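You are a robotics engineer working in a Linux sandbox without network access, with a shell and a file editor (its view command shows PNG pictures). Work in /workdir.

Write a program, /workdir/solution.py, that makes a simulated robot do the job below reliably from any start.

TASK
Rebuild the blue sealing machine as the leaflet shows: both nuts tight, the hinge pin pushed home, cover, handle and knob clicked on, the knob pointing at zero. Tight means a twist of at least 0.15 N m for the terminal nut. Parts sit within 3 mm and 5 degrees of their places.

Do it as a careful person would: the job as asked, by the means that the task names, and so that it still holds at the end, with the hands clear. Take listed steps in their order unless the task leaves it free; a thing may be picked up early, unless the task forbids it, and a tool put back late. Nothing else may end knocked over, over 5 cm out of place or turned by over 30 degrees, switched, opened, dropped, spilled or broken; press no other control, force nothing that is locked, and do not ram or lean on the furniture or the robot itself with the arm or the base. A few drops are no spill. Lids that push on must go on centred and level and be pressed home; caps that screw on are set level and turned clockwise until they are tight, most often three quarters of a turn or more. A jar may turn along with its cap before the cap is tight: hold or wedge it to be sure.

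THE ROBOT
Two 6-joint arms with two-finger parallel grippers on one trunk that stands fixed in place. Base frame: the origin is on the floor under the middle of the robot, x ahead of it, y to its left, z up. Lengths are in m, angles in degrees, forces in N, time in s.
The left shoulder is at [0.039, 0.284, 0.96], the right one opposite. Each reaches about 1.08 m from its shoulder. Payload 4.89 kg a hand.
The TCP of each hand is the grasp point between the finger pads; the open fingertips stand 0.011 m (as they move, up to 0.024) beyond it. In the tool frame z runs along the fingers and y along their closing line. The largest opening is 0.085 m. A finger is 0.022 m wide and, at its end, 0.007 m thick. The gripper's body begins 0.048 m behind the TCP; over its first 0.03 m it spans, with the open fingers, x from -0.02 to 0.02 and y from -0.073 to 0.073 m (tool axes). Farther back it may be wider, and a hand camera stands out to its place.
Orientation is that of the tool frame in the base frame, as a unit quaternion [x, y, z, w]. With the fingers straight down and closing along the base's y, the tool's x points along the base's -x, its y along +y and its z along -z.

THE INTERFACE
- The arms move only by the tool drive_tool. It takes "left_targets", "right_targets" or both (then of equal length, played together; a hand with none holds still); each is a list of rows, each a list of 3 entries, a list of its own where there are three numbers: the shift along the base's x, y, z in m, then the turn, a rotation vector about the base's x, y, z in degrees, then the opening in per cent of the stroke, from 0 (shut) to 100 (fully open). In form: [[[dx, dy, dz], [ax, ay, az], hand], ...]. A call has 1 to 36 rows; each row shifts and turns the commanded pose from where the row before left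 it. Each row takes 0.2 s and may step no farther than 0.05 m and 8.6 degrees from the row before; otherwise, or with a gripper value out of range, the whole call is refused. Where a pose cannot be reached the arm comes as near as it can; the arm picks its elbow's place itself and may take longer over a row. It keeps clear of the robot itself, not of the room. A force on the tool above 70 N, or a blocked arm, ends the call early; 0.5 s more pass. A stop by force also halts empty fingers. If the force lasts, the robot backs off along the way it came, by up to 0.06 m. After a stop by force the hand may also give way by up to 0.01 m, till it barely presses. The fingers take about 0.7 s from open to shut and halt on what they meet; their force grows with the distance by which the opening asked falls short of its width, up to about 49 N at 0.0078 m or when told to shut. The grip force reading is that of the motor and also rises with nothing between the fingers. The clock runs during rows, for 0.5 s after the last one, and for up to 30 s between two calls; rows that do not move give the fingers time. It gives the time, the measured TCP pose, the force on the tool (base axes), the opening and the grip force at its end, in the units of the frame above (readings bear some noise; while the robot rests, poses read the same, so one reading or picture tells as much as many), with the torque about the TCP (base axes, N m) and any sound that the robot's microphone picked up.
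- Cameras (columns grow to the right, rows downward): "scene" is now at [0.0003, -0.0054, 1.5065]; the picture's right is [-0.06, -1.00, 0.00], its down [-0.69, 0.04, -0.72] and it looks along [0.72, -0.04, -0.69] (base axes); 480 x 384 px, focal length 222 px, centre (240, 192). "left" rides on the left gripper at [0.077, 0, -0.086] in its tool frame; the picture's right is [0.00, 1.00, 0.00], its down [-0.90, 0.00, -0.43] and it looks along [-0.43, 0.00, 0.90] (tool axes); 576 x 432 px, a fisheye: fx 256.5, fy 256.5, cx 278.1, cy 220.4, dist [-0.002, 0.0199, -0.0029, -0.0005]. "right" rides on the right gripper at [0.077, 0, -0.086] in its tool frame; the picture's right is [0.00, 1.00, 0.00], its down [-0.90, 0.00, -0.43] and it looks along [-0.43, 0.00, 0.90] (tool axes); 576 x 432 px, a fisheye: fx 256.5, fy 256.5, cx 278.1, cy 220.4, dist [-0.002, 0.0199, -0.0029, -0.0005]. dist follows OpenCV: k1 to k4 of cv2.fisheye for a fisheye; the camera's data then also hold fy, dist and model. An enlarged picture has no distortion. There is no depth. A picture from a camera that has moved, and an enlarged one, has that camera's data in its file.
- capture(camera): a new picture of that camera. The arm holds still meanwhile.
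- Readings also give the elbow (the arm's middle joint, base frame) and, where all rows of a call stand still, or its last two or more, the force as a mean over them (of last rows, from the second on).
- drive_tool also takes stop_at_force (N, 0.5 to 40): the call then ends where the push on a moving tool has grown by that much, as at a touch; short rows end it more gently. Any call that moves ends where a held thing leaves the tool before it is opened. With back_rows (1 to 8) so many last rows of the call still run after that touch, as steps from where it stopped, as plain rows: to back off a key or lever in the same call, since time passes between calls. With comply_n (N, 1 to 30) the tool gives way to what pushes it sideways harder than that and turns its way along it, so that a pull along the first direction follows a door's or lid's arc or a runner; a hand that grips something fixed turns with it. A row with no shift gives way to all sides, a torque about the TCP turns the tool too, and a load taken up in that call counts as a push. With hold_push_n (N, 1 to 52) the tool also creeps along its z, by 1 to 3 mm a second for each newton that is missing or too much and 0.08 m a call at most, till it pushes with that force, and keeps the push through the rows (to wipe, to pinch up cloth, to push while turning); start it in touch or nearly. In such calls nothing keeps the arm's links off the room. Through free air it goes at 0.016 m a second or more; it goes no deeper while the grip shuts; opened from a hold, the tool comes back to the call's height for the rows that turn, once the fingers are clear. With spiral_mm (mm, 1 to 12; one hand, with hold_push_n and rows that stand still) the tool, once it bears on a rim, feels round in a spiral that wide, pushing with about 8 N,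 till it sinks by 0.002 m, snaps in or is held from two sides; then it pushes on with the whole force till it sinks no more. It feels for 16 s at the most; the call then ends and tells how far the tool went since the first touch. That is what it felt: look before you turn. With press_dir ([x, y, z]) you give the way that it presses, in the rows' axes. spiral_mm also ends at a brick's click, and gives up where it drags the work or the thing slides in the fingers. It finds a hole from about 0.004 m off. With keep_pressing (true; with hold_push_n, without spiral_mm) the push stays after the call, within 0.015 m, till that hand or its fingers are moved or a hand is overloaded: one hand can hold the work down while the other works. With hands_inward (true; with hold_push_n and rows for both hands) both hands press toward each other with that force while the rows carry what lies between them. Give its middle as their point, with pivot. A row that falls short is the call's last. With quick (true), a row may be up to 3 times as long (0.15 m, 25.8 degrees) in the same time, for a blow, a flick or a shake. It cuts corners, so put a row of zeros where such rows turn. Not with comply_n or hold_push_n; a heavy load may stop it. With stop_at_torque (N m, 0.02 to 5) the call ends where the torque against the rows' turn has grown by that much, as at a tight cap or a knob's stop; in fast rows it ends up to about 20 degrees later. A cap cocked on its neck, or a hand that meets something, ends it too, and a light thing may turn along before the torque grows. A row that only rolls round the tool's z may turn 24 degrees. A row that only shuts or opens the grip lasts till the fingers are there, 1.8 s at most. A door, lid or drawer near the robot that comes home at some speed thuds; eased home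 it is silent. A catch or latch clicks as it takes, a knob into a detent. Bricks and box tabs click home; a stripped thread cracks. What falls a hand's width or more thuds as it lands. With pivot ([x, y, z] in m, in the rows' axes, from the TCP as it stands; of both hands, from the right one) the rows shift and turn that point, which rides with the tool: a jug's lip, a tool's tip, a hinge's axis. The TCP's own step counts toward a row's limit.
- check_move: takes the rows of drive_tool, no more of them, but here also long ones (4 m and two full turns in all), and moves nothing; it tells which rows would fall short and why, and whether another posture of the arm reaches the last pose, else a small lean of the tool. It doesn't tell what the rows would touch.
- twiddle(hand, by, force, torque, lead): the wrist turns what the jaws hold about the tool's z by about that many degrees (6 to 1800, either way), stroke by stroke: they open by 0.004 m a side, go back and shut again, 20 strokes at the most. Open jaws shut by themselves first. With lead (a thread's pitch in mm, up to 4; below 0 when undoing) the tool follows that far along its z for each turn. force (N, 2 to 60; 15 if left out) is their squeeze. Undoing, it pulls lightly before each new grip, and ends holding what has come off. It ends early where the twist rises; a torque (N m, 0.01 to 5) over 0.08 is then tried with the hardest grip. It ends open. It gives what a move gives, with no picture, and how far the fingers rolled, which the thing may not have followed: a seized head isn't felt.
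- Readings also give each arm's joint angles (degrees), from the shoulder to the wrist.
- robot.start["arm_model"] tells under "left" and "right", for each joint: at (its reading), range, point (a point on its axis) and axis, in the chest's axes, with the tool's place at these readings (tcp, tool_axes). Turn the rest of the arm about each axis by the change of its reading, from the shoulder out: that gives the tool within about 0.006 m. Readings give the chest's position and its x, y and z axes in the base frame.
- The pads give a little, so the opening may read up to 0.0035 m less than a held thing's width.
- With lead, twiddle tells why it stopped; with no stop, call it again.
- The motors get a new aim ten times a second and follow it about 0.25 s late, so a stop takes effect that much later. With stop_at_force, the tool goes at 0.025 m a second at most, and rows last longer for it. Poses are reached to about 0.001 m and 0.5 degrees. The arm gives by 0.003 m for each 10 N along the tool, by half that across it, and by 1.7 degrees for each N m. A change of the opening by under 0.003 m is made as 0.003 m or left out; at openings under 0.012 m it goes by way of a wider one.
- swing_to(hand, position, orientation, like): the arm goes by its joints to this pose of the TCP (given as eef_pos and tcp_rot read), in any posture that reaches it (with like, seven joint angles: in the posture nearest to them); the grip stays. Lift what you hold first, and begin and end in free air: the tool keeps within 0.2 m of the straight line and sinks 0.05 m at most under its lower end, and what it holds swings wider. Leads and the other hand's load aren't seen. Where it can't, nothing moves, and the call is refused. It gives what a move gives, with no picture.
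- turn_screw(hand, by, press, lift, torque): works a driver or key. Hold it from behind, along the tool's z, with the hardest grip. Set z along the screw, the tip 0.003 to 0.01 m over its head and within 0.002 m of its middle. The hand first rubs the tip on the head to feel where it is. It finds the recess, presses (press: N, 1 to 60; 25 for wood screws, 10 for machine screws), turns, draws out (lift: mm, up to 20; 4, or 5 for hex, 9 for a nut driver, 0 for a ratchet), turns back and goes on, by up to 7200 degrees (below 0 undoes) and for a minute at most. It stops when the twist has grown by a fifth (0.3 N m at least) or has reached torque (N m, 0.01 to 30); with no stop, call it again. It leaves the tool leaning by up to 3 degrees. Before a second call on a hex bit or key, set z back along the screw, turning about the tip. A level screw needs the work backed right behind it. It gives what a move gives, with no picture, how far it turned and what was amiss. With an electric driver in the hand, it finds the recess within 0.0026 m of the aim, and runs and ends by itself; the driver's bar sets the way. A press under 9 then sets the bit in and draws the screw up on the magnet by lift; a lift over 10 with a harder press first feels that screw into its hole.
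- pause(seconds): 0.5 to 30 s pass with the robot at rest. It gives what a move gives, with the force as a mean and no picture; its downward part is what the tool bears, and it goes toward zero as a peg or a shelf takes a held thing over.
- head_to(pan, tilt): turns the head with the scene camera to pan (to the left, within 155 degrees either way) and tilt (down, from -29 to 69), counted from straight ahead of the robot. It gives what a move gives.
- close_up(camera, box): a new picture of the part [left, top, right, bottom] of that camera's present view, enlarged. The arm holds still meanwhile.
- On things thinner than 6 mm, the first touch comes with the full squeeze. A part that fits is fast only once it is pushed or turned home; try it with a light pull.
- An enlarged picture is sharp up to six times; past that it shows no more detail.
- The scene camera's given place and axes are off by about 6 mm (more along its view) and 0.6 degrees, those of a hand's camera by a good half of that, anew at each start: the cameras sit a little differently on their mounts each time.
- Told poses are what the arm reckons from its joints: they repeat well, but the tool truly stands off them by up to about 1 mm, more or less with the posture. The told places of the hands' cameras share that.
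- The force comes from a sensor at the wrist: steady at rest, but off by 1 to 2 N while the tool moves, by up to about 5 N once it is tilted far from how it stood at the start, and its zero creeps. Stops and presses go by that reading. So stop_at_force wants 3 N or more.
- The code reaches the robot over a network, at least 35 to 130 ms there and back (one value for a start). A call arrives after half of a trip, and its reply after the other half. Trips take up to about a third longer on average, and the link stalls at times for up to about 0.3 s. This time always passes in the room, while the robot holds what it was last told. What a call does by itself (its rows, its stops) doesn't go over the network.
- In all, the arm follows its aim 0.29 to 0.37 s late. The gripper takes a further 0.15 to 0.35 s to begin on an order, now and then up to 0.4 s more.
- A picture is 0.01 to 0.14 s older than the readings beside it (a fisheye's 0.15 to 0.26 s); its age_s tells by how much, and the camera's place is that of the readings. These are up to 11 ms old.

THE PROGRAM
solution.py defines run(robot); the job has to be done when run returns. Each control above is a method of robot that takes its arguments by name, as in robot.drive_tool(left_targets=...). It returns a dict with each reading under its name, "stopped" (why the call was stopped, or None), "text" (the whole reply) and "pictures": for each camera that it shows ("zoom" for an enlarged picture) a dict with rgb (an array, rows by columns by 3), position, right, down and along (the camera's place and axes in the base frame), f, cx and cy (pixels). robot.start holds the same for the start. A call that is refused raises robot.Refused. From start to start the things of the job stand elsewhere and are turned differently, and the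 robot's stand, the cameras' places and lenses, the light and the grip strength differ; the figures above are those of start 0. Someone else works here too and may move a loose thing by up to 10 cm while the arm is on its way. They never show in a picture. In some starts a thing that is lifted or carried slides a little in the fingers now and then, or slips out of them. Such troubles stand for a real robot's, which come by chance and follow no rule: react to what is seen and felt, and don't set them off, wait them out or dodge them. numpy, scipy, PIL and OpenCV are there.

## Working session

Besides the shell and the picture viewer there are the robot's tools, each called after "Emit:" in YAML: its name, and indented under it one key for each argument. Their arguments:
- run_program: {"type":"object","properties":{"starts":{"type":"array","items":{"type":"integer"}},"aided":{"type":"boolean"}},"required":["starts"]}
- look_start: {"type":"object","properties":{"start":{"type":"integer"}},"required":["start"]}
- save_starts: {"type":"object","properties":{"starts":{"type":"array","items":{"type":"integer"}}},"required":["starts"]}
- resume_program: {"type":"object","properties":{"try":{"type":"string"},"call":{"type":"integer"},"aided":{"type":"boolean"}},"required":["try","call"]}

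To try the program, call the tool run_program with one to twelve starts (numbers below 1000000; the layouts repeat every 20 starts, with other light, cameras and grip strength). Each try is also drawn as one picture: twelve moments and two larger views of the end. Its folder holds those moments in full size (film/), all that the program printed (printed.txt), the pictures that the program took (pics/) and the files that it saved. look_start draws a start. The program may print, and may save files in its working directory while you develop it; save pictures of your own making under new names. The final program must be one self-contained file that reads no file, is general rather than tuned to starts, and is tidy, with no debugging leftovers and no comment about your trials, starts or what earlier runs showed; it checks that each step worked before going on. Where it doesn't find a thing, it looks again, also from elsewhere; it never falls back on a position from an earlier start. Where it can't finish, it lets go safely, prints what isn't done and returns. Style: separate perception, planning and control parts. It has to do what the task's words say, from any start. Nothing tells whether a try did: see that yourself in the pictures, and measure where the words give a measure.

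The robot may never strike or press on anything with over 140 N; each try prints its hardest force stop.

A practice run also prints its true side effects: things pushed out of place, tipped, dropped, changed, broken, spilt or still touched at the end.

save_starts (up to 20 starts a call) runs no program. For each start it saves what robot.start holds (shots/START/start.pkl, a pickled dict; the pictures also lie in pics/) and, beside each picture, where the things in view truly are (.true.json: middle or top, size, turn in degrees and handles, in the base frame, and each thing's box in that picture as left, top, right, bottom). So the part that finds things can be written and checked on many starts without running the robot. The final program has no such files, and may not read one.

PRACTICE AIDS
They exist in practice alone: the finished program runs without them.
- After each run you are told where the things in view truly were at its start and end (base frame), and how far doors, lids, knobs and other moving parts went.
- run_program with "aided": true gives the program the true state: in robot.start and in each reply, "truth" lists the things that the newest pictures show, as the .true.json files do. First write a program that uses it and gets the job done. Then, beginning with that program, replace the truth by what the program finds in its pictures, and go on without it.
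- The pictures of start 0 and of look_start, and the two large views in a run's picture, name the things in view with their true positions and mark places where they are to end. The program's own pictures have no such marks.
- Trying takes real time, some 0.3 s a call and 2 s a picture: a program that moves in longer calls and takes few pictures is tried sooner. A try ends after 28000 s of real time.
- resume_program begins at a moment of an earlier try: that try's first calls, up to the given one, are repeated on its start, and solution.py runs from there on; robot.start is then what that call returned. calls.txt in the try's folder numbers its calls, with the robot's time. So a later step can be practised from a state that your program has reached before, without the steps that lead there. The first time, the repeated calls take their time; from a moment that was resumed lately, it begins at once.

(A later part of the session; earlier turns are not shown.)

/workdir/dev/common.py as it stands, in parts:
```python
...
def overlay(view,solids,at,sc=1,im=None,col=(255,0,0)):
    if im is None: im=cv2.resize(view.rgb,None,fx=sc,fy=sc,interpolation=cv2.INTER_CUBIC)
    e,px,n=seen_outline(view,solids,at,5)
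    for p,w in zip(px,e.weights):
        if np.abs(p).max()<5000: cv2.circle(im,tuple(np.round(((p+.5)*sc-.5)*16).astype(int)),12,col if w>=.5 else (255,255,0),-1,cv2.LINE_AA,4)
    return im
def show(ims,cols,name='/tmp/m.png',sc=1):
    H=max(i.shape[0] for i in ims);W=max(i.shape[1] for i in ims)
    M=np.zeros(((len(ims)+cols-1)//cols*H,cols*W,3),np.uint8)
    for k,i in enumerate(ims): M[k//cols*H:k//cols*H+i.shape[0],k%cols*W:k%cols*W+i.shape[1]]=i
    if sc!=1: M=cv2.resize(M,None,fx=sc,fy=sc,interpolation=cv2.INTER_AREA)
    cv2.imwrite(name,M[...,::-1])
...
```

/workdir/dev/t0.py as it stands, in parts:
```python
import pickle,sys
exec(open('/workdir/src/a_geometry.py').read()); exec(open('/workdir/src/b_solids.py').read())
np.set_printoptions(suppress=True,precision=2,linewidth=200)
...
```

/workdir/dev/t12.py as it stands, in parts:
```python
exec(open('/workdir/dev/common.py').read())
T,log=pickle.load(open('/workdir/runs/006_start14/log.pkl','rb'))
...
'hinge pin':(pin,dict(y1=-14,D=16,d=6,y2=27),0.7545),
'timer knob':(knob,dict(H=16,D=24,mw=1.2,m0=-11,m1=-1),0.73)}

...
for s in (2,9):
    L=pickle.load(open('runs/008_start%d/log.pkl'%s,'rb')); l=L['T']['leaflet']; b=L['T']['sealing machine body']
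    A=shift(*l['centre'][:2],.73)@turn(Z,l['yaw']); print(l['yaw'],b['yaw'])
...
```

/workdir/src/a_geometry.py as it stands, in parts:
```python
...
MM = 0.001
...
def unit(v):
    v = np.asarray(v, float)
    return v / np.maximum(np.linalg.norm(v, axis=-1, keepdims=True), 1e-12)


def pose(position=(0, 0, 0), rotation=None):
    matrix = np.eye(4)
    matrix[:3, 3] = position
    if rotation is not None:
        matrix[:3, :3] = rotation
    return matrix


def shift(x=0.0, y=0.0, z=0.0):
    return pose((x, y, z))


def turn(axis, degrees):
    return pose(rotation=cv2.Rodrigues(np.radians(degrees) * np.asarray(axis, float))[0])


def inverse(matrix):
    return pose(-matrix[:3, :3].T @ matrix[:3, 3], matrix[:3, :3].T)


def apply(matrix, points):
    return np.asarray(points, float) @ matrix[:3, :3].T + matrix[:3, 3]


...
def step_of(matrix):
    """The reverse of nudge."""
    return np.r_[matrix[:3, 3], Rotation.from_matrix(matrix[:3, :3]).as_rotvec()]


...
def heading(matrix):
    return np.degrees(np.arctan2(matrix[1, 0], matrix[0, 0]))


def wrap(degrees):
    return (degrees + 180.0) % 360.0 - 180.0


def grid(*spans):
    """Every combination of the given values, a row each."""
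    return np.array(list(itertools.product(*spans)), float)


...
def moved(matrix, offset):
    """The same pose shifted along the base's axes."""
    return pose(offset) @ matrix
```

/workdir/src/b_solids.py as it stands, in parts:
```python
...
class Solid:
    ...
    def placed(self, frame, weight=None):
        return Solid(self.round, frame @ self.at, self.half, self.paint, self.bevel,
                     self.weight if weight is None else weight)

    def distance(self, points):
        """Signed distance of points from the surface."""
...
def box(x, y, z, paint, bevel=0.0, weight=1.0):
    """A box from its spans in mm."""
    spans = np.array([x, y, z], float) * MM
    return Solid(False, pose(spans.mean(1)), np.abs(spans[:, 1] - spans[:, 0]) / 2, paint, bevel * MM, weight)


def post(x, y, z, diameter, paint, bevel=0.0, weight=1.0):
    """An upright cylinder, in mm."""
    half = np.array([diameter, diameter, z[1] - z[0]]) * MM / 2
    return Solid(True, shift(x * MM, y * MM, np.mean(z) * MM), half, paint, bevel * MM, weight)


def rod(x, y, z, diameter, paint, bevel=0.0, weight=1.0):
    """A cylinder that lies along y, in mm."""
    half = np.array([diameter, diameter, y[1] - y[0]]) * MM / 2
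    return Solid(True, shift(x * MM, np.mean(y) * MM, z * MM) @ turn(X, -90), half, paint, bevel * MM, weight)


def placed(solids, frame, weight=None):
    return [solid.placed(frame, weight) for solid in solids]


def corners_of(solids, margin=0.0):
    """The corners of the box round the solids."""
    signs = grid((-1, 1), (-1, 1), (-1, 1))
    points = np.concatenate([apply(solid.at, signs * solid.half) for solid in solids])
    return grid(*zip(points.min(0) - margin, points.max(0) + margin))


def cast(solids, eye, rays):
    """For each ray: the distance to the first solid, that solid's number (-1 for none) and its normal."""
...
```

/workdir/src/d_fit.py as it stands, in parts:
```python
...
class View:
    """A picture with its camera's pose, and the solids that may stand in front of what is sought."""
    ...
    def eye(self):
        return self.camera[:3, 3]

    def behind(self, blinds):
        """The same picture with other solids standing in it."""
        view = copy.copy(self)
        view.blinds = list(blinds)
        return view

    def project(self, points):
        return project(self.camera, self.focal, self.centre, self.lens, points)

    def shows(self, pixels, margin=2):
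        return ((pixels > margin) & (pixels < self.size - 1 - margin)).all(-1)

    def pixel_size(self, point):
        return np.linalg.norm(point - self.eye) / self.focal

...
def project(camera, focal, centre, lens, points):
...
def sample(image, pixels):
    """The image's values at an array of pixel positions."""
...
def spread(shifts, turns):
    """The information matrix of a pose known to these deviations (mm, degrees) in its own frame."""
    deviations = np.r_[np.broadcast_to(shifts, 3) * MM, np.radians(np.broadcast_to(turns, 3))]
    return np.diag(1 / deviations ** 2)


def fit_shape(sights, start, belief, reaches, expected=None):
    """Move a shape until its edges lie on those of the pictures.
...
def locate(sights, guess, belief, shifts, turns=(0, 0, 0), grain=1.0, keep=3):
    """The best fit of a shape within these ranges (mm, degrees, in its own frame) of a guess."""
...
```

View /tmp/m.png

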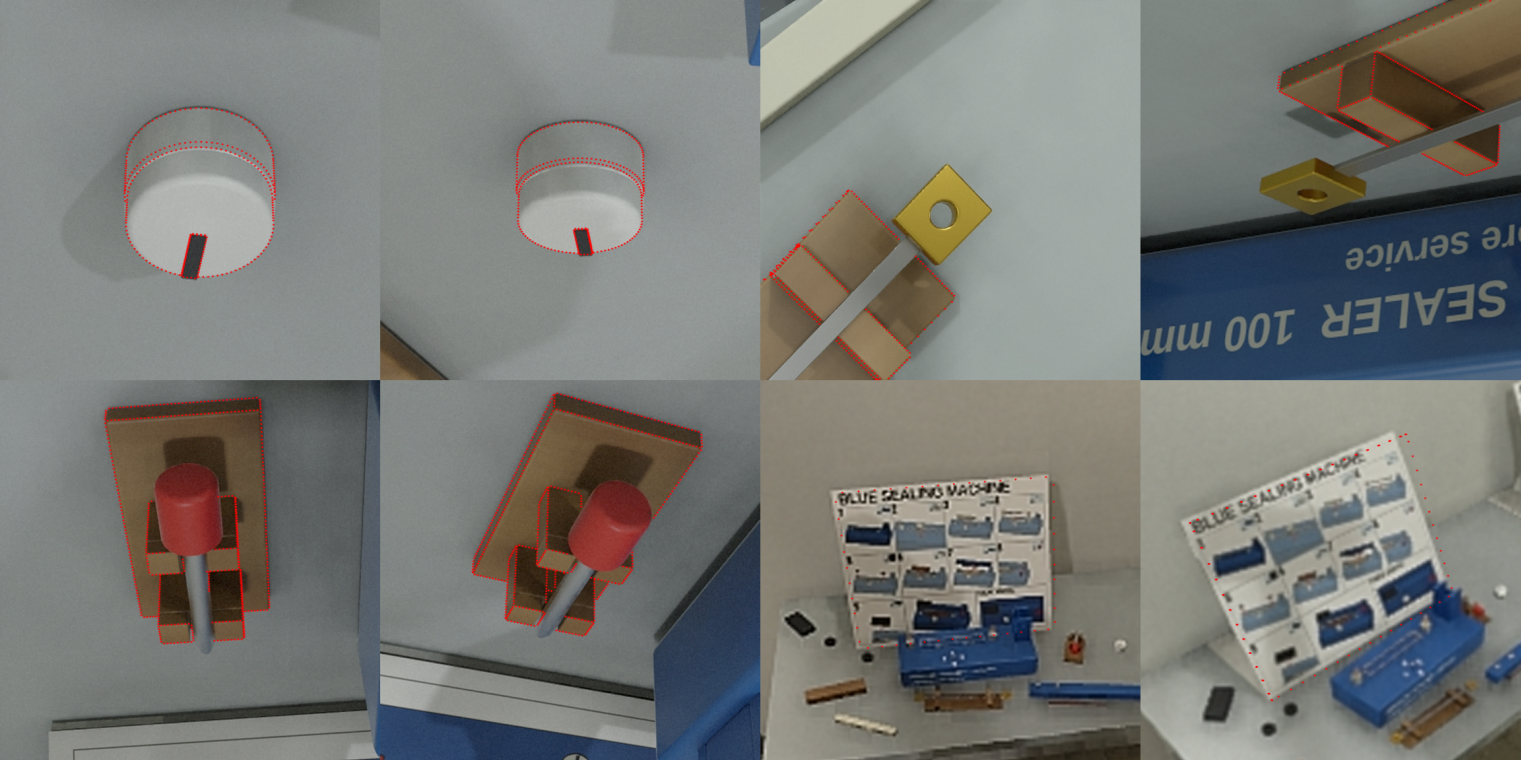

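```bash
cd /workdir && cp -r src src_old && cat > src/c_models.py <<'E'
# ======================================================================
# Models of the machine, its parts, their rests and the gripper (in mm)
# The body's x runs toward the hinge, its y from the dial to the back.
# ======================================================================

DECK, LINE, MIDDLE = 49.15, 16.1, -27.0
STUDS = (-110.0, 56.0)
SHAFT = (-30.0, -30.9)
HINGE = (109.9, 92.5)
CHEEK = 19.6
PEGS = (-104.6, -68.6)
SIDES = (-1, 1)


def span(centre, near, far, side=1):
    return centre + side * near, centre + side * far


def spot(x, y, z):
    return shift(x * MM, y * MM, z * MM)


BODY = [
    box((-134.4, 134.4), (-54.5, 54.5), (3.5, DECK), "blue", 3.0, 0.3),
    *(box(span(MIDDLE, -63.5, 63.5), span(LINE, 8.46, 10.55, s), (DECK, DECK + 4), "steel") for s in SIDES),
    *(box(span(MIDDLE, 61.4, 63.5, s), span(LINE, -8.46, 8.46), (DECK, DECK + 4), "steel") for s in SIDES),
    *(post(x, LINE, (DECK, DECK + 12.1), 16.0, "white") for x in STUDS),
    *(post(x, LINE, (DECK, DECK + 29.3), 4.9, "brass", 1.2) for x in STUDS),
    post(*SHAFT, (DECK - 2, DECK + 8.8), 5.8, "steel"),
    *(box((97.0, 128.8), span(LINE, 13.56, CHEEK, s), (DECK - 2, 103.0), "blue", 0.5) for s in SIDES),
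    box((97.0, 127.8), span(LINE, -13.56, 13.56), (DECK - 2, 82.6), "blue", 0.5),
    box((124.0, 127.8), span(LINE, -13.56, 13.56), (80.0, 92.4), "blue", 0.5),
    *(rod(HINGE[0], span(LINE, CHEEK - 0.05, CHEEK + 0.05, s), HINGE[1], 6.8, "hole", 0, 0.5) for s in SIDES),
]

KNOB = [
    post(0, 0, (0.3, 8.6), 24.0, "white", 0.8),
    post(0, 0, (6.0, 16.1), 23.3, "white", 1.2),
    box((-1.27, 1.27), (-10.9, -0.9), (16.1, 16.3), "black"),
]

BAR = [box((-59.9, 59.9), (-7, 7), (0, 11.9), "cream", 0.5)]

STRIP = [
    box((-74, 74), (-2.5, 2.5), (0.3, 1.1), "steel"),
    *(box(span(0, 74, 92, s), (-7.9, 7.9), (0.2, 3.85), "brass", 0.3) for s in SIDES),
    *(post(83 * s, 0, (3.85, 3.9), 6.5, "hole") for s in SIDES),
]

NUT = [
    post(0, 0, (4.1, 12.3), 23.3, "black", 0.5),
    post(0, 0, (0, 4.1), 14.0, "black", 0.3, 0.0),
    post(0, 0, (12.3, 12.35), 5.8, "hole", 0, 0.5),
]

COVER = [
    box((-57.9, 57.9), (-13.4, 13.4), (14.3, 15.9), "tan", 0.3),
    *(box((-57.9, 57.9), span(0, 11.2, 13.4, s), (0, 14.3), "tan", 0.3) for s in SIDES),
]

ARM = [
    box((-121.5, 100.7), (-12.83, 12.83), (18.4, 35.9), "blue", 1.5),
    box((100.7, 120.0), (-12.95, 12.95), (18.4, 35.9), "blue", 0.3),
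    box((-81.4, 35.4), (-10.9, 10.9), (6.5, 18.4), "steel", 0.3),
    box((-81.4, 35.4), (-10.8, 10.8), (0.2, 6.5), "red", 0.3),
    *(post(x, 0, (33, 41.0), 6.9, "steel") for x in PEGS),
    *(rod(110, span(0, 12.9, 13.0, s), 27.35, 6.7, "hole") for s in SIDES),
]

PIN = [
    rod(0, (-32.0, -13.7), 0, 16.0, "red", 1.5),
    rod(0, (-16.0, 27.5), 0, 6.0, "steel"),
    rod(0, (27.5, 32.0), 0, 2.5, "steel", 1.0, 0.0),
]

HANDLE = [
    box((-33.7, 33.7), (-17.6, 17.6), (5.8, 15.0), "black", 2.5),
    box((-33.9, 33.9), (-17.95, 17.95), (0, 5.8), "black", 0.5),
]

STRIP_REST = [
    box((-75, 75), (-20, 20), (0, 4.2), "tan", 0.3),
    *(box(span(0, 45, 55, s), (-20, 20), (4.2, 15.6), "tan", 0.3) for s in SIDES),
]

PIN_REST = [
    box((-20, 20), (-37.5, 37.5), (0, 5.3), "tan", 0.3),
    *(box(span(0, 3, 12, s), span(y, -4, 4), (5.3, 26.6), "tan", 0.3) for s in SIDES for y in (-6, 22)),
]

# The leaflet stands like a tent. Its frame lies under the middle of its front edge, with y to the back.
LEAFLET = [
    box((-210, 210), (0, 3), (0, 297), "white").placed(turn(X, -27)),
    box((-210, 210), (-3, 0), (0, 268), "white", 0, 0.0).placed(spot(0, 193, 0) @ turn(X, 12)),
]

FULL_GAP = 0.0853
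FINGERS_DOWN = turn(Y, 180)


def fingertip(gap):
    """How far the fingertips stand beyond the TCP; their links swing on an arc."""
    return np.sqrt(0.0575 ** 2 - (0.037 - (FULL_GAP - gap) / 2) ** 2) - 0.0327


def finger_pads(gap):
    """The two pads with their round corners, in the tool's frame."""
    inner, tip, solids = gap / 2 / MM, fingertip(gap) / MM, []
    for s in SIDES:
        for near, far, paint in ((0, 1.5, "black"), (1.5, 6.6, "grey")):
            y = sorted(span(0, inner + near, inner + far, s))
            solids += [box((-11, 11), y, (tip - 37.2, tip - 5.3), paint),
                       box((-5.7, 5.7), y, (tip - 6.3, tip), paint),
                       *(rod(5.7 * t, y, tip - 5.3, 10.6, paint) for t in SIDES)]
    return solids


def finger_links(gap):
    """Rough bounds of what carries the pads, in the tool's frame."""
    inner, tip = gap / 2 / MM, fingertip(gap) / MM
    solids = [box((-24, 28), (-75, 75), (-130, -66), "black")]
    for s in SIDES:
        solids += [box((-8.5, 8.5), span(0, inner + 6.6, inner + 15, s), (tip - 45, tip - 9), "black"),
                   box((-13, 13), span(0, inner + 2.2, inner + 34, s), (tip - 60, tip - 39), "black"),
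                   box((-20, 20), span(0, min(inner, 4 + inner / 2) + 2, inner + 42, s), (-80, tip - 57), "black")]
    return solids


def gripper_blinds(gap):
    """What the gripper hides from a camera, with a little to spare."""
    inner, tip = gap / 2 / MM, fingertip(gap) / MM
    pads = [box((-11.6, 11.6), span(0, inner + 0.2, inner + 7.6, s), (tip - 38, tip + 0.3), "black") for s in SIDES]
    return pads + finger_links(gap)


def hand_spheres(gap):
    """Spheres (x, y, z, radius) round the hand and its camera, in the tool's frame."""
    inner, tip = gap / 2 / MM, fingertip(gap) / MM
    spheres = [(0, 0, -66, 22), (0, 0, -110, 50), (0, 0, -150, 52), (0, 0, -195, 58),
               (82, 0, -92, 30), (52, 0, -110, 28), (-44, 0, -102, 28)]
    for s in SIDES:
        spheres += [(x, s * (inner + 3.3), tip - 3.3, 3.3) for x in (-6.7, 0, 6.7)]
        spheres += [(x, s * (inner + 3.3), tip - z, 3.3) for x in (-7.7, 0, 7.7) for z in (8, 14, 21, 28, 35)]
        spheres += [(x, s * (inner + 9), tip - z, 6) for x in (-3, 3) for z in (17, 27, 37)]
        spheres += [(0, s * (inner + 16), tip - 50, 14), (0, s * 27, -66, 22), (0, s * 53, -68, 22)]
    return np.array(spheres) * MM
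E
cat > /tmp/r.py <<'E'
import glob,pickle,json,sys
for f in ['a_geometry','b_solids','c_models','d_fit']: exec(open('/workdir/src/%s.py'%f).read())
np.set_printoptions(suppress=True,precision=2,linewidth=200)
M={'machine body':(BODY,0),'knob':(KNOB,0),'bar':(BAR,0),'cover':(COVER,0),'handle':(HANDLE,0),'pressing':(ARM,0),'nut':(NUT,0),'heating':(STRIP_REST+placed(STRIP,spot(0,0,16)),0),'hinge pin':(PIN_REST+placed(PIN,spot(0,0,25.4)),0)}
acc={}
for s in range(10):
    L=pickle.load(open('/workdir/runs/008_start%d/log.pkl'%s,'rb')); vs=[View(p) for p in L['scene']]; out=[]; tabs=[]
    for k,(S,_) in M.items():
        t=[t for n,t in L['T'].items() if k in n]
        if not t: continue
        t=t[0]; A=shift(*t['centre'][:2],.73)@turn(Z,t['yaw'])
        v=min(vs,key=lambda v:np.abs(v.project(A[:3,3])-v.size/2).max())
        f=locate([(v,S)],A,spread((20,20,.1),(.05,.05,3)),(26,26,0),grain=2.0)
        f=fit_shape([(v,S)],f.at,spread((20,20,.1),(.05,.05,3)),(2,1.5))
        out.append('%s %.2f %s'%(k[:4],f.support,((f.at-A)[:2,3]*1000).round().astype(int)))
        P=apply(f.at,grid(np.arange(-.15,.15,.002),np.arange(-.09,.09,.002),[0]))
        d,i,n=cast(placed(S,f.at),v.eye,unit(P-v.eye)); px=v.project(P); c=np.log(sample(v.rgb.astype(np.float32),px)+8); ok=v.shows(px)
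        near=np.min([q.distance(P) for q in placed(S,f.at)],0)
        tab=np.median(c[(i<0)&ok&(near<.03)],0); tabs.append(tab)
        for j,q in enumerate(S):
            w=(i==j)&ok
            if w.sum()>3: acc.setdefault((k[:6],q.paint),[]).append(c[w]-tab)
        acc.setdefault(('','table'),[]).append(c[(i<0)&ok&(near<.012)]-tab) if k in('knob','bar','nut','cover') else 0
    print(s,*out,np.exp(np.median(tabs,0)).round(),np.ptp(np.array(tabs).mean(1)).round(2))
for k,v in acc.items():
    v=np.concatenate(v); F=np.c_[v.mean(1),v[:,0]-v[:,1],v[:,2]-v[:,1]]
    if len(v)>100: print(k,*np.percentile(F,[15,50,85],axis=0).T)
E
python3 /tmp/r.py
```

```text
0 mach 0.78 [  9 -12] knob 0.86 [  4 -13] bar 0.89 [ 11 -10] cove 0.93 [ 13 -10] hand 0.70 [ 14 -12] pres 0.88 [  4 -12] nut 0.84 [ 13 -11] heat 0.85 [  8 -11] hing 0.89 [  6 -13] [123. 123. 120.] 0.41
1 mach 0.65 [-18   5] knob 0.80 [-18   7] bar 0.93 [-14   0] cove 0.94 [-15   1] hand 0.69 [-22  -1] pres 0.80 [-15   6] nut 0.89 [-18   1] heat 0.80 [-15   3] hing 0.77 [-17   6] [127. 136. 133.] 0.28
2 mach 0.81 [-5  8] knob 0.76 [-5  9] bar 0.90 [-4  8] cove 0.99 [-4  7] hand 0.77 [-7  8] pres 0.88 [-4  7] nut 0.91 [-5  8] heat 0.89 [-3  8] hing 0.92 [-5  8] [125. 123. 113.] 0.42
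3 mach 0.78 [-6 -6] knob 0.80 [-3 -8] bar 0.93 [-10  -7] cove 0.94 [-11  -8] hand 0.71 [-13  -9] pres 0.87 [-3 -9] nut 0.91 [-8 -6] heat 0.88 [-6 -6] hing 0.80 [-3 -8] [146. 146. 137.] 0.32
4 mach 0.61 [-2  5] knob 0.67 [-3  9] bar 0.93 [-1 -1] cove 0.91 [-2  0] hand 0.66 [-3  2] pres 0.81 [-1  6] nut 0.90 [-2  1] heat 0.82 [-1  2] hing 0.74 [-1  6] [131. 131. 121.] 0.45
5 mach 0.57 [-12   6] knob 0.74 [-13  14] bar 0.81 [-8  8] cove 0.90 [-12   3] hand 0.70 [-15   3] pres 0.81 [-10   8] nut 0.90 [-14   4] heat 0.75 [-10   8] hing 0.77 [-12  10] [134. 136. 131.] 0.61
6 mach 0.81 [ 0 -1] knob 0.72 [ 0 -2] bar 0.78 [-1  0] cove 0.99 [0 0] hand 0.68 [ 2 -1] pres 0.71 [-2 -1] nut 0.86 [ 1 -1] heat 0.85 [ 0 -1] hing 0.81 [ 0 -3] [123. 114.  99.] 0.64
7 mach 0.71 [-15  -2] knob 0.86 [-22   0] bar 0.98 [-11  -4] cove 0.91 [-10  -4] hand 0.81 [-13  -5] pres 0.81 [-16  -1] nut 0.84 [-13  -4] heat 0.80 [-12  -2] hing 0.85 [-16  -1] [136. 136. 127.] 0.37
8 mach 0.78 [-1  3] knob 0.83 [-3  5] bar 0.91 [1 3] cove 0.93 [1 2] hand 0.72 [2 3] pres 0.87 [-1  4] nut 0.87 [1 3] heat 0.78 [0 4] hing 0.79 [-1  4] [159. 164. 149.] 0.25
9 mach 0.78 [0 5] knob 0.72 [2 8] bar 0.90 [-1  2] cove 0.95 [-3  2] hand 0.74 [-5  3] pres 0.86 [5 6] nut 0.85 [-3  3] heat 0.80 [2 4] hing 0.51 [3 8] [148. 151. 144.] 0.75
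('machin', 'blue') [-0.73 -0.37 -0.2 ] [-0.56 -0.46 -0.28] [0.37 0.46 0.51]
('machin', 'steel') [-0.98 -0.11  0.24] [-0.4  -0.07 -0.02] [0.08 0.16 0.5 ]
('machin', 'white') [-0.46 -0.01  0.35] [-0.05  0.02  0.05] [-0.13 -0.07  0.09]
('machin', 'brass') [-0.5  -0.15  0.09] [0.07 0.17 0.24] [-0.85 -0.44 -0.1 ]
('knob', 'white') [-0.28  0.07  0.33] [0.   0.02 0.02] [-0.02 -0.    0.01]
('', 'table') [-0.18 -0.07  0.01] [-0.01  0.    0.01] [-0.01 -0.    0.01]
('bar', 'cream') [-0.35  0.21  0.28] [0.03 0.04 0.05] [-0.13 -0.09 -0.07]
('cover', 'tan') [-0.95 -0.44 -0.32] [0.23 0.28 0.31] [-0.42 -0.33 -0.25]
('handle', 'black') [-1.57 -1.16 -0.95] [-0.    0.02  0.04] [-0.03 -0.    0.02]
('pressi', 'blue') [-0.83 -0.42 -0.31] [-0.54 -0.49 -0.31] [0.39 0.47 0.5 ]
('pressi', 'steel') [-0.47 -0.28 -0.14] [-0.04 -0.01  0.07] [-0.02  0.    0.08]
('pressi', 'red') [-1.43 -0.98 -0.64] [0.19 0.4  0.8 ] [-0.19 -0.09 -0.02]
('nut', 'black') [-1.61 -1.14 -0.85] [-0.01  0.01  0.04] [-0.04 -0.    0.02]
('heatin', 'tan') [-1.03 -0.57 -0.34] [0.23 0.28 0.34] [-0.45 -0.38 -0.29]
('heatin', 'steel') [-0.47 -0.29 -0.12] [0.06 0.08 0.15] [-0.14 -0.06 -0.03]
('heatin', 'brass') [-0.72 -0.49 -0.26] [0.18 0.23 0.27] [-1.24 -0.92 -0.55]
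('heatin', 'hole') [-1.29 -0.82 -0.17] [0.11 0.24 0.36] [-1.21 -0.72 -0.18]
('hinge ', 'tan') [-1.21 -0.59 -0.33] [0.19 0.3  0.43] [-0.55 -0.43 -0.21]
('hinge ', 'red') [-1.02 -0.69 -0.34] [0.81 1.21 1.38] [-0.36 -0.14 -0.08]
('hinge ', 'steel') [-0.74 -0.21  0.08] [0.02 0.05 0.24] [-0.24 -0.06 -0.02]
```

```bash
cd /workdir && cat >> src/c_models.py <<'E'


@dataclass
class Grip:
    """One way to take a part: its width there, the lowest height of the fingertips, and where the pads may lie (mm)."""
    width: float
    floor: float
    yaws: tuple = (0,)
    spots: tuple = ((0, 0),)
    lean: float = 40
    cost: float = 0.0


@dataclass
class Part:
    """A part and how it goes into the machine. Lengths are in mm.

    alike lists the turns that leave it the same, and probes are its mating features. It goes
    in along way for depth, to its seat changed by poise, and may stop short of that by slack.
    """
    name: str
    solids: list
    seat: np.ndarray
    alike: list
    grips: list
    probes: tuple
    depth: float
    slack: float = 2.8
    clicks: bool = False
    round: bool = False
    way: tuple = (0, 0, -1)
    poise: np.ndarray = field(default_factory=pose)
    rest: list = field(default_factory=list)
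    raised: float = 0.0


def along_x(*places):
    return tuple((x, 0) for x in places)


ALL_ROUND = tuple(range(0, 360, 15))
ONE_WAY = [pose()]
EITHER_END = [pose(), turn(Z, 180)]
ARM_SEAT = spot(HINGE[0] - 110, LINE, HINGE[1] - 27.35)
HANDLE_ON_ARM = spot(np.mean(PEGS), 0, 35.9)
PITCH, FREE_TURNS = 0.8, 5.0

PARTS = {part.name: part for part in (
    Part("knob", KNOB, spot(*SHAFT, DECK), ONE_WAY, [Grip(24, 3, ALL_ROUND)], ((0, 0, 5),), 9,
         clicks=True, round=True),
    Part("bar", BAR, spot(MIDDLE, LINE, DECK), EITHER_END, [Grip(14, 5, spots=along_x(0, -20, 20))],
         ((55, 0, 0), (-55, 0, 0)), 4, 2.0),
    Part("strip", STRIP, spot(MIDDLE, LINE, DECK + 12), EITHER_END,
         [Grip(5, -2.5, spots=along_x(0, -14, 14, -27, 27), lean=30)], ((83, 0, 0), (-83, 0, 0)), 17.5, 6.0,
         rest=STRIP_REST, raised=15.9),
    *(Part(name, NUT, spot(x, LINE, DECK + 16), [turn(Z, a) for a in ALL_ROUND], [Grip(23.3, 2.5)], ((0, 0, 3),),
           9.5, 3.0, round=True, poise=spot(0, 0, PITCH * FREE_TURNS))
      for name, x in zip(("first nut", "second nut"), STUDS)),
    Part("cover", COVER, spot(MIDDLE, LINE, DECK + 0.1), EITHER_END, [Grip(26.8, 4, spots=along_x(0, -15, 15))],
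         ((55, 0, 0), (-55, 0, 0)), 13.5, clicks=True),
    Part("arm", ARM, ARM_SEAT, ONE_WAY,
         [Grip(25.7, 19, (180,), along_x(15, 0, 30, -15)), Grip(25.7, 19, (0,), along_x(15, 0, 30, -15), cost=1.5)],
         ((112, 0, 27),), 23.5, 8.0, way=(1, 0, 0), poise=spot(110, 0, 31) @ turn(Y, 5) @ spot(-110, 0, -27)),
    Part("pin", PIN, spot(HINGE[0], LINE - CHEEK + 13.7, HINGE[1]), [turn(Y, a) for a in (0, -10, 10, -20, 20)],
         [Grip(16, -7.5, (90,), ((0, -26.5), (0, -30))), Grip(16, -7.5, (270,), ((0, -26.5), (0, -30)), cost=1.0)],
         ((0, 30, 0), (0, -20, 0)), 45.7, way=(0, 1, 0), rest=PIN_REST, raised=25.2),
    Part("handle", HANDLE, ARM_SEAT @ HANDLE_ON_ARM, EITHER_END,
         [Grip(35.9, 3, spots=along_x(0, -10, 10)), Grip(67.8, 3, (90,), cost=2.0)], ((18, 0, 0), (-18, 0, 0)), 6,
         clicks=True),
)}


E
python3 - <<'E'
s=open('src/a_geometry.py').read()
s=s.replace('''def wrap(degrees):''','''def level(matrix):
    """The upright pose with the same place and heading."""
    return pose(matrix[:3, 3]) @ turn(Z, heading(matrix))


def wrap(degrees):''')
open('src/a_geometry.py','w').write(s)
s=open('src/d_fit.py').read()
s=s.replace('''        return ((pixels > margin) & (pixels < self.size - 1 - margin)).all(-1)
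''','''        inside = ((pixels > margin) & (pixels < self.size - 1 - margin)).all(-1)
        return inside if self.lens is None else inside & (((pixels - self.centre) ** 2).sum(-1) < 1.15 * self.focal ** 2)
''')
open('src/d_fit.py','w').write(s)
E
cat > src/e_find.py <<'E'
# ======================================================================
# Perception: the search for things on the table
# ======================================================================

# Each paint against the bare table: the logarithms of lightness, of red to green and of blue to green.
PAINTS = {
    "blue": (-0.3, -0.48, 0.47), "white": (0.3, 0, 0), "cream": (0.25, 0.04, -0.09), "tan": (-0.38, 0.28, -0.35),
    "black": (-1.05, 0, 0), "red": (-0.45, 1.1, -0.15), "brass": (-0.35, 0.23, -0.95), "steel": (-0.1, 0, 0),
    "hole": (-0.8, 0, 0),
}
TINT_WEIGHTS = np.array([1.0, 1.6, 1.6], np.float32)
CHART_HEIGHT = 10 * MM
ON_TABLE = spread((15, 15, 2), (0.2, 0.2, 10))


def cells_round(centre, radius, cell):
    steps = np.arange(-round(radius / cell), round(radius / cell) + 1) * cell
    return centre + np.stack(np.meshgrid(steps, steps, [0.0], indexing="ij"), -1)[:, :, 0]


def bare_table(tints, seen, cell):
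    """The table's own tint at each cell: one hue all over, and a lightness that varies slowly."""
    hue = np.zeros(2)
    for width in (0.25, 0.12, 0.06):
        plain = seen & (np.linalg.norm(tints[..., 1:] - hue, axis=-1) < width)
        hue = np.median(tints[plain][:, 1:], axis=0) if plain.any() else hue
    lightness, counted = tints[..., 0], plain
    for width in (0.35, 0.2, 0.15):
        total, share = (cv2.GaussianBlur((values * counted).astype(np.float32), (0, 0), 0.035 / cell)
                        for values in (lightness, 1.0))
        local = np.where(share > 1e-3, total / np.maximum(share, 1e-3), lightness)
        counted = plain & (np.abs(lightness - local) < width)
    return np.dstack([local, np.broadcast_to(hue, local.shape + (2,))])


class Chart:
    """Pictures from one place, laid flat over the table, in tints that are nought where it is bare or hidden."""

    def __init__(self, views, centre, radius, cell=3.5 * MM):
        self.views, self.centre, self.cell, self.eye = views, centre, cell, views[0].eye
        self.cells = cells_round(centre + CHART_HEIGHT * Z, radius, cell)
        light = np.zeros(self.cells.shape, np.float32)
        self.seen = np.zeros(light.shape[:2], bool)
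        for view in views:
            pixels = view.project(self.cells)
            inside = view.shows(pixels)
            blur = max(0.3 * cell / view.pixel_size(centre), 0.5)
            light[inside] = sample(cv2.GaussianBlur(view.rgb, (0, 0), blur), pixels)[inside]
            self.seen |= inside
        self.seen &= ~self.covered(views[0].blinds)
        red, green, blue = np.log(light + 8).transpose(2, 0, 1)
        tints = np.dstack([(red + green + blue) / 3, red - green, blue - green])
        tints = (tints - bare_table(tints, self.seen, cell)) * self.seen[..., None]
        self.tints = tints.astype(np.float32) * TINT_WEIGHTS

    def covered(self, solids):
        """Which cells the solids hide."""
        coarse = self.cells[::2, ::2]
        hit = cast(solids, self.eye, unit(coarse.reshape(-1, 3) - self.eye))[1].reshape(coarse.shape[:2]) >= 0
        return cv2.dilate(cv2.resize(hit.astype(np.uint8), self.seen.shape), np.ones((3, 3))) > 0

    def stamp(self, solids, yaw):
        """How a shape would look in the chart's middle, and the cells that it and a rim of table take."""
        shape = placed(solids, pose(self.centre) @ turn(Z, yaw))
        corners = corners_of(shape) - self.eye
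        shadow = self.eye + corners * (self.centre[2] + CHART_HEIGHT - self.eye[2]) / corners[:, 2:]
        cells = cells_round(self.centre + CHART_HEIGHT * Z, np.abs(shadow - self.centre)[:, :2].max() + 3 * self.cell,
                            self.cell)
        _, index, faces = cast(shape, self.eye, unit(cells.reshape(-1, 3) - self.eye))
        tints = np.array([PAINTS[solid.paint] for solid in shape] + [(0, 0, 0)], np.float32)[index]
        tints[:, 0] -= np.where(index >= 0, 0.45 * (1 - np.abs(faces[:, 2])), 0)
        taken = cv2.dilate((index >= 0).reshape(cells.shape[:2]).astype(np.float32), np.ones((5, 5)))
        return cv2.GaussianBlur(tints.reshape(cells.shape) * TINT_WEIGHTS, (0, 0), 0.6), taken

    def likely_places(self, solids, yaws, count):
        """The poses at which a shape explains the chart's tints best, each with the share that it explains."""
        best, best_yaws = np.full(self.seen.shape, -np.inf), np.zeros(self.seen.shape)
        for yaw in yaws:
            stamp, taken = self.stamp(solids, yaw)
            padded = cv2.copyMakeBorder(self.tints, *[len(stamp) // 2] * 4, cv2.BORDER_CONSTANT)
            gain = 2 * cv2.matchTemplate(padded, stamp, cv2.TM_CCORR)
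            gain -= cv2.matchTemplate((padded ** 2).sum(2), taken, cv2.TM_CCORR)
            share = gain / (stamp ** 2).sum()
            best_yaws[share > best] = yaw
            best = np.maximum(best, share)
        places = []
        while len(places) < count and best.max() > 0.12:
            peak = np.unravel_index(best.argmax(), best.shape)
            places.append((pose(self.cells[peak] - CHART_HEIGHT * Z) @ turn(Z, best_yaws[peak]), best[peak]))
            best[np.linalg.norm(self.cells - self.cells[peak], axis=-1) < 22 * MM] = -np.inf
        return places

    def seek(self, solids, period, taken=()):
        """The pose of a shape that stands on the table clear of the taken solids, or None.

        period is the turn after which the shape looks the same again.
        """
        size = np.abs(corners_of(solids)[:, :2]).max()
        step = 360 if size < 15 * MM else np.degrees(2.5 * self.cell / size)
        best, best_merit = None, 0.85
        for at, share in self.likely_places(solids, np.arange(0, period, step), 5):
            if share + 0.9 < best_merit or any(solid.distance(at[:3, 3] + 4 * MM * Z) < 0 for solid in taken):
                continue
            views = [view for view in self.views if view.shows(view.project(apply(at, corners_of(solids)))).any()]
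            shifts = (3.5 * self.cell / MM,) * 2 + (0,)
            for guess in [at @ turn(Z, yaw) for yaw in range(0, period, 180)]:
                fit = locate([(view, solids) for view in views], guess, ON_TABLE, shifts,
                             (0, 0, min(step, period / 4)), 0.6 * self.cell / MM)
                if fit.support > 0.45 and share + fit.support > best_merit:
                    best, best_merit = level(fit.at), share + fit.support
        return best

    def clutter(self, known):
        """The cells that show something dark or coloured which the known solids do not explain."""
        strange = (np.linalg.norm(self.tints[..., 1:], axis=-1) > 0.3) | (self.tints[..., 0] < -0.8)
        strange = cv2.erode((strange & ~self.covered(known)).astype(np.uint8), np.ones((3, 3))) > 0
        return self.cells[::3, ::3][strange[::3, ::3]]


def find_leaflet(view, body):
    """The leaflet's pose behind the body, as the robot sees it."""
    back = body if body[:3, 1] @ body[:3, 3] > 0 else body @ turn(Z, 180)
    sights = [(view.behind(placed(BODY, body)), LEAFLET)]
    return level(locate(sights, back @ spot(0, 100, 0), spread((60, 40, 2), (1, 0.2, 10)), (80, 50, 0), (0, 0, 16), 6).at)


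@dataclass
class World:
    """What is known of the things: poses in the base frame, but those of fitted parts in the body's."""
    body: np.ndarray = None
    leaflet: np.ndarray = None
    loose: dict = field(default_factory=dict)
    rests: dict = field(default_factory=dict)
    fitted: dict = field(default_factory=dict)
    clutter: np.ndarray = field(default_factory=lambda: np.zeros((0, 3)))

    @property
    def table(self):
        return self.body[2, 3]

    def fittings(self, but=None):
        return [solid for name, at in self.fitted.items() if name != but
                for solid in placed(PARTS[name].solids, self.body @ at)]

    def machine(self, but=None):
        return placed(BODY, self.body) + self.fittings(but)

    def lying(self, but=None):
        """The loose parts and the rests."""
        parts = [placed(PARTS[name].solids, at) for name, at in self.loose.items() if name != but]
        rests = [placed(PARTS[name].rest, at) for name, at in self.rests.items()]
        return [solid for solids in parts + rests for solid in solids]

    def standing(self):
        """The tall things, which hide the table behind them."""
        return self.machine() + placed(LEAFLET, self.leaflet)

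    def find(self, part, chart):
        """Seek a part in a chart, on its rest or on the bare table, and note where it lies."""
        period = 180 if len(part.alike) == 2 or part.solids is NUT else 360
        taken = [solid for name, at in self.loose.items() if name != part.name
                 for solid in placed(PARTS[name].solids + placed(PARTS[name].rest, spot(0, 0, -PARTS[name].raised)), at)]
        raised = spot(0, 0, part.raised)
        at = chart.seek(part.rest + placed(part.solids, raised), period, taken)
        if at is not None:
            self.loose[part.name] = at @ raised
            if part.rest:
                self.rests[part.name] = at
        return at is not None


E
cat > dev/t13.py <<'E'
import glob,pickle,json,sys,time
for f in ['a_geometry','b_solids','c_models','d_fit','e_find']: exec(compile(open('/workdir/src/%s.py'%f).read(),f,'exec'))
np.set_printoptions(suppress=True,precision=2,linewidth=200)
N={'knob':'knob','bar':'bar','cover':'cover','handle':'handle','arm':'pressing','first nut':'nut','second nut':'nut','strip':'heating','pin':'hinge pin'}
ims=[]
for s in map(int,sys.argv[1:]):
    L=pickle.load(open('/workdir/runs/008_start%d/log.pkl'%s,'rb')); t0=time.time()
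    full=View(L['full']); W=World()
    B=Chart([full],np.array([.75,0,.73]),.5,.007).seek(BODY,360); vs=[View(p) for p in L['scene']]
    B=max((locate([(v,BODY) for v in vs[:1]],B@turn(Z,a),spread((15,15,30),(.2,.2,5)),(10,10,0),(0,0,2),2) for a in (0,180)),key=lambda f:f.support)
    W.body=level(B.at); b=L['T']['sealing machine body']; off=W.body[:3,3]-[*b['centre'][:2],.73]
    W.leaflet=find_leaflet(full,W.body); t1=time.time()
    out='%d body %.2f %s %.0f'%(s,B.support,(off*1000).round(),wrap(heading(W.body)-b['yaw']))
    l=L['T'].get('leaflet')
    if l: out+=' leaf %s %.0f'%(((apply(W.leaflet,[0,.0965,0])-off-l['centre'])[:2]*1000).round(),wrap(heading(W.leaflet)-l['yaw']))
    C=Chart([v.behind(W.standing()) for v in vs],W.body[:3,3],.55)
    for n,p in PARTS.items():
        if W.find(p,C):
            A=W.loose[n]; t=min((t for k,t in L['T'].items() if N[n] in k),key=lambda t:np.linalg.norm(A[:2,3]-t['centre'][:2]))
            out+=' | %s %.0f %.0f'%(n[:4],np.linalg.norm(A[:2,3]-off[:2]-t['centre'][:2])*1000,0 if 'nut' in n else wrap(heading(A)-t['yaw']))
        else: out+=' | %s NONE'%n
    print(out,'t %.0f %.0f'%(t1-t0,time.time()-t1),flush=True)
    im=np.clip(128+100*np.dstack([C.tints[...,0]+C.tints[...,1],C.tints[...,0],C.tints[...,0]+C.tints[...,2]]),0,255).astype(np.uint8)
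    for p in C.clutter(W.lying()): im[tuple(((p-C.cells[0,0])[:2]/C.cell).round().astype(int))]=(255,0,255)
    ims.append(im[::-1,::-1])
cv2.imwrite('/tmp/m%s.png'%sys.argv[1],np.hstack(ims)[...,::-1])
E
export OMP_NUM_THREADS=1 OPENBLAS_NUM_THREADS=1; (python3 dev/t13.py 0 1 2 3 4 & python3 dev/t13.py 5 6 7 8 9; wait); python3 -c "
import cv2,numpy as np
cv2.imwrite('/tmp/m.png',np.vstack([cv2.imread('/tmp/m0.png'),cv2.imread('/tmp/m5.png')]))"
```

```text
0 body 0.82 [  5. -12.   3.] -1 | knob NONE | bar 3 179 | stri 1 179 | firs 4 0 | seco 7 0 | cove 5 179 | arm 3 -1 | pin 2 -1 | hand 6 0 t 5 12
5 body 0.81 [  1.   7. -13.] -0 | knob NONE | bar 1 -180 | stri 0 -180 | firs 1 0 | seco 1 0 | cove 1 -180 | arm 1 -1 | pin 1 -1 | hand 1 179 t 5 14
1 body 0.83 [ -7.   3. -10.] 1 | knob 231 77 | bar 1 -180 | stri 1 -180 | firs 1 0 | seco 0 0 | cove 0 179 | arm 1 -0 | pin 1 -0 | hand 3 -180 t 5 13
6 body 0.81 [ 0. -1.  0.] -1 leaf [17. 12.] -1 | knob NONE | bar 1 -180 | stri 1 179 | firs 1 0 | seco 1 0 | cove 1 179 | arm 1 -0 | pin 3 -1 | hand 1 1 t 5 19
2 body 0.55 [-6.  7. -1.] 3 leaf [2. 1.] 1 | knob NONE | bar 3 -180 | stri 3 -180 | firs 2 0 | seco 2 0 | cove 3 0 | arm 4 0 | pin 3 0 | hand 2 -180 t 4 11
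7 body 0.82 [-8. -1. -7.] -1 | knob NONE | bar 2 179 | stri 1 180 | firs 2 0 | seco 2 0 | cove 4 -0 | arm 1 -0 | pin 1 -1 | hand 2 -1 t 5 12
3 body 0.79 [-7. -6.  0.] 1 | knob NONE | bar 3 -180 | stri 1 -179 | firs 2 0 | seco 6 0 | cove 4 -180 | arm 4 1 | pin 5 -0 | hand 7 -180 t 4 12
8 body 0.82 [ 5.  3. -6.] 0 leaf [21. 12.] -1 | knob NONE | bar 1 180 | stri 1 180 | firs 1 0 | seco 1 0 | cove 1 -180 | arm 1 -0 | pin 2 -0 | hand 2 -0 t 5 13
4 body 0.80 [  9.   3. -10.] 0 | knob 1 1 | bar 3 0 | stri 2 -180 | firs 1 0 | seco 1 0 | cove 2 -180 | arm 1 1 | pin 1 -0 | hand 2 -179 t 4 11
9 body 0.79 [ 2.  5. -2.] 1 leaf [14. 13.] 1 | knob NONE | bar 4 -180 | stri 2 -179 | firs 4 0 | seco 4 0 | cove 4 -179 | arm 5 1 | pin 4 0 | hand 5 -178 t 4 14
```

View /tmp/m.png

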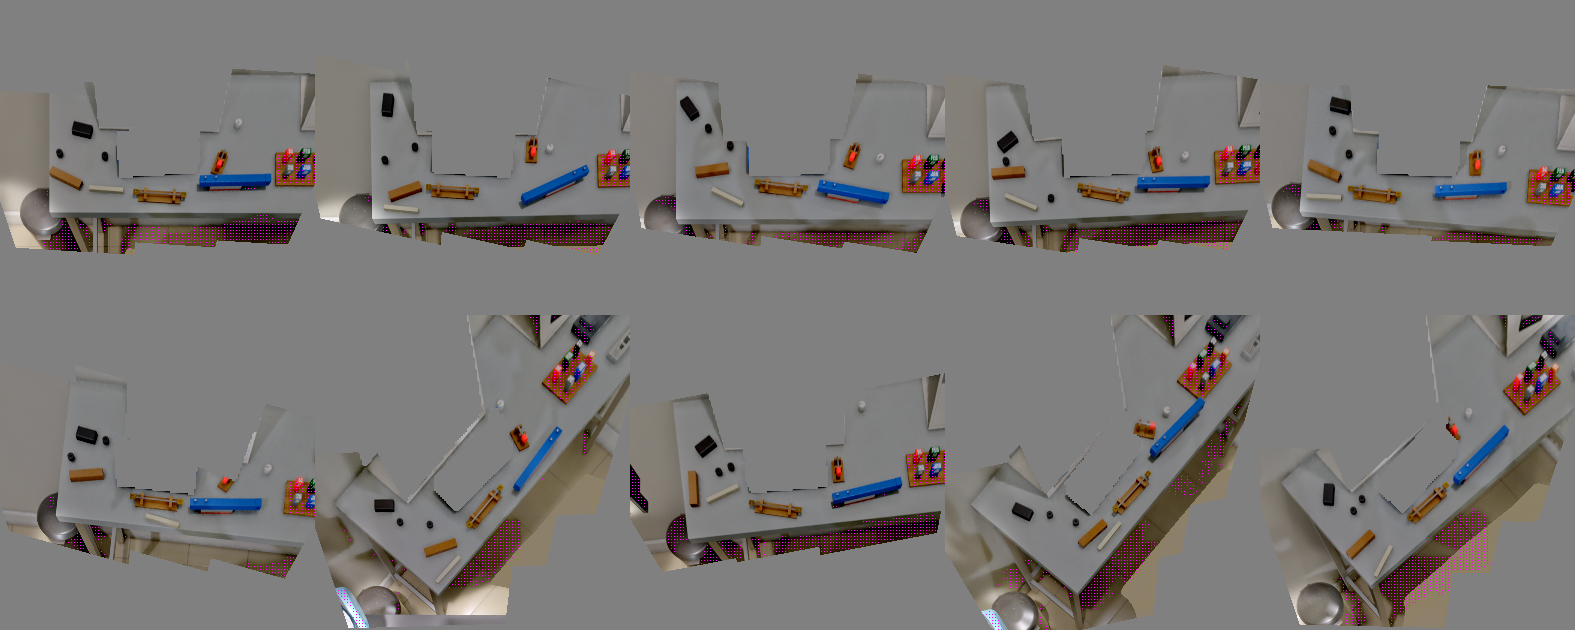

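```bash
cd /workdir && cat > /tmp/r.py <<'E'
import glob,pickle,json,sys,time
exec(open('/workdir/dev/common.py').read().split('\n',2)[2]) if 0 else 0
for f in ['a_geometry','b_solids','c_models','d_fit','e_find']: exec(compile(open('/workdir/src/%s.py'%f).read(),f,'exec'))
exec(open('/workdir/dev/common.py').read().split('\n',2)[2])
ims=[];ims2=[]
for s in (0,5,6,8,7):
    L=pickle.load(open('/workdir/runs/008_start%d/log.pkl'%s,'rb')); vs=[View(p) for p in L['scene']]; full=View(L['full'])
    b=L['T']['sealing machine body']; B=level(locate([(vs[0],BODY)],shift(*b['centre'][:2],.73)@turn(Z,b['yaw']),spread((15,15,30),(.2,.2,5)),(24,24,0),(0,0,1),2).at)
    k=L['T']['timer knob']; c=B[:3,3]+np.r_[np.subtract(k['centre'],b['centre'])[:2],0]
    C=Chart(vs,B[:3,3],.55); i=((c-C.cells[0,0])[:2]/C.cell).round().astype(int)
    st,m=C.stamp(KNOB,0); h=len(st)//2
    f=lambda t:cv2.resize(np.clip(128+200*t[...,0],0,255).astype(np.uint8),(160,160),interpolation=cv2.INTER_NEAREST)
    p=vs[2].project(c).astype(int); cr=cv2.resize(vs[2].rgb[p[1]-25:p[1]+15,p[0]-20:p[0]+20],(160,160))
    ims.append(np.vstack([cv2.cvtColor(np.hstack([f(C.tints[i[0]-h:i[0]+h+1,i[1]-h:i[1]+h+1]),f(st)]),cv2.COLOR_GRAY2RGB),np.hstack([cr,cr*0])]))
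    print(s,[(round(sh,2),round(np.linalg.norm(a[:3,3]-c)*1000)) for a,sh in C.likely_places(KNOB,[0],5)])
    A=find_leaflet(full,B); im=overlay(full,LEAFLET,A,3); c=(full.project(A[:3,3]+.1*Z)*3).astype(int); ims2.append(im[c[1]-160:c[1]+160,c[0]-160:c[0]+160])
show(ims+ims2,5)
E
python3 /tmp/r.py
```

```text
0 []
5 []
6 [(np.float64(0.13), 535)]
8 [(np.float64(0.16), 441), (np.float64(0.16), 351)]
7 []
```

View /tmp/m.png

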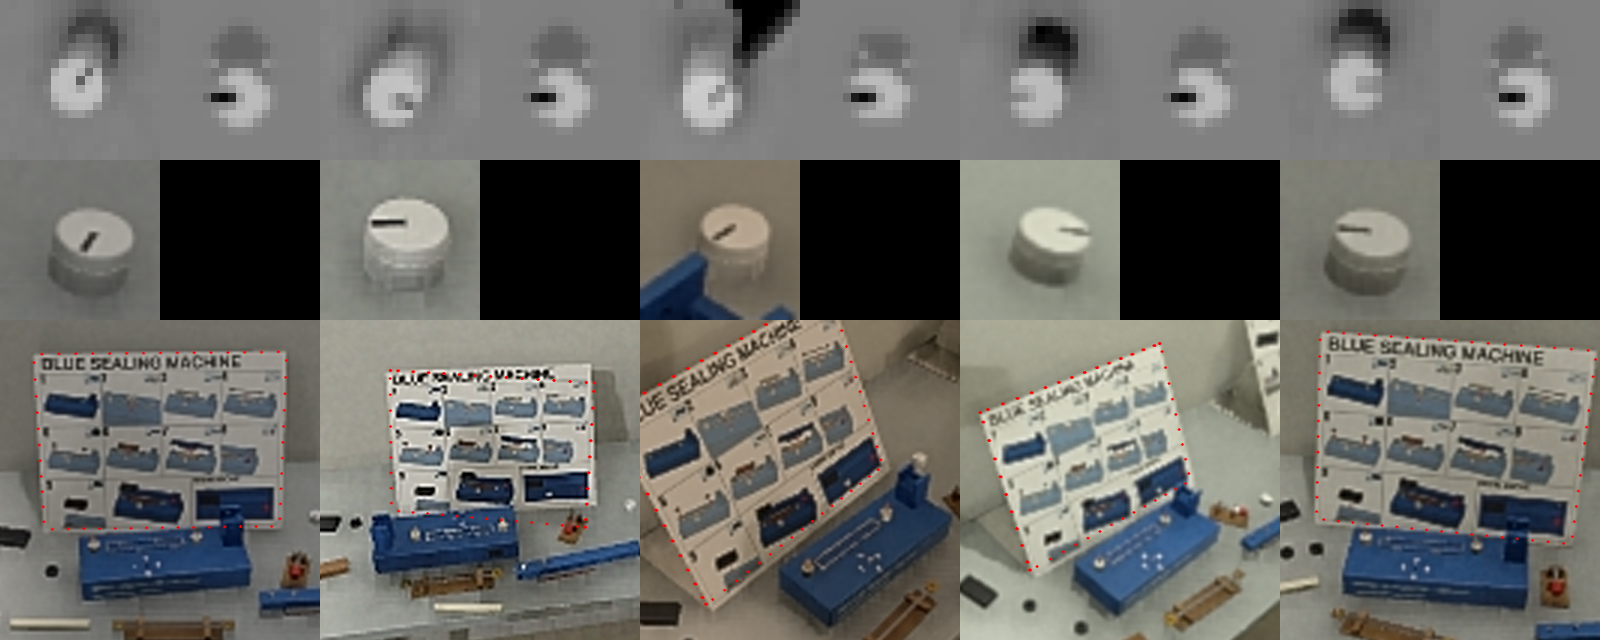

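```bash
cd /workdir && cat > /tmp/r.py <<'E'
import glob,pickle,json,sys,time
for f in ['a_geometry','b_solids','c_models','d_fit','e_find']: exec(compile(open('/workdir/src/%s.py'%f).read(),f,'exec'))
exec(open('/workdir/dev/common.py').read().split('\n',2)[2])
ims=[]
for s in (2,6,8,9):
    L=pickle.load(open('/workdir/runs/008_start%d/log.pkl'%s,'rb')); vs=[View(p) for p in L['scene']]; full=View(L['full'])
    b=L['T']['sealing machine body']; B0=shift(*b['centre'][:2],.73)@turn(Z,b['yaw']); B=level(locate([(vs[0],BODY)],B0,spread((15,15,1),(.2,.2,5)),(24,24,0),(0,0,1),2).at)
    l=L['T']['leaflet']; A=moved(shift(*l['centre'][:2],.73)@turn(Z,l['yaw']),(B-B0)[:3,3])@spot(0,-96.5,0)
    r=[]
    for t in (24,27,30,33,36):
        M=[box((-210,210),(0,3),(0,265/np.cos(np.radians(t))),'white').placed(turn(X,-t))]
        f=fit_shape([(v.behind(placed(BODY,B)),M) for v in [full]+vs],A,spread((10,10,.5),(.1,.1,2)),(15,10,6,4,3))
        r.append('%d: %.2f %s'%(t,f.support,(step_of(inverse(A)@f.at)*U)[[0,1,5]].round()))
    print(s,*r)
    if s in(6,8): ims+=[overlay(v,LEAFLET,A) for v in vs[:2]]
show(ims,4,sc=.8)
E
python3 /tmp/r.py
```

```text
2 24: 0.81 [-0.  6. -0.] 27: 0.88 [-0.  5. -0.] 30: 0.87 [ 0.  5. -0.] 33: 0.70 [ 2.  5. -0.] 36: 0.64 [ 3.  5. -0.]
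6 24: 0.64 [-2.  3. -1.] 27: 0.77 [ 0.  3. -1.] 30: 0.91 [ 3.  3. -1.] 33: 0.74 [ 4.  3. -1.] 36: 0.72 [ 5.  3. -1.]
8 24: 0.47 [-5. -1.  2.] 27: 0.66 [-1. -1.  1.] 30: 0.90 [ 4.  4. -1.] 33: 0.59 [ 6.  3. -1.] 36: 0.50 [ 6. -3. -3.]
9 24: 0.65 [-1.  4.  1.] 27: 0.76 [0. 4. 1.] 30: 0.89 [2. 4. 1.] 33: 0.76 [3. 3. 1.] 36: 0.71 [4. 4. 1.]
```

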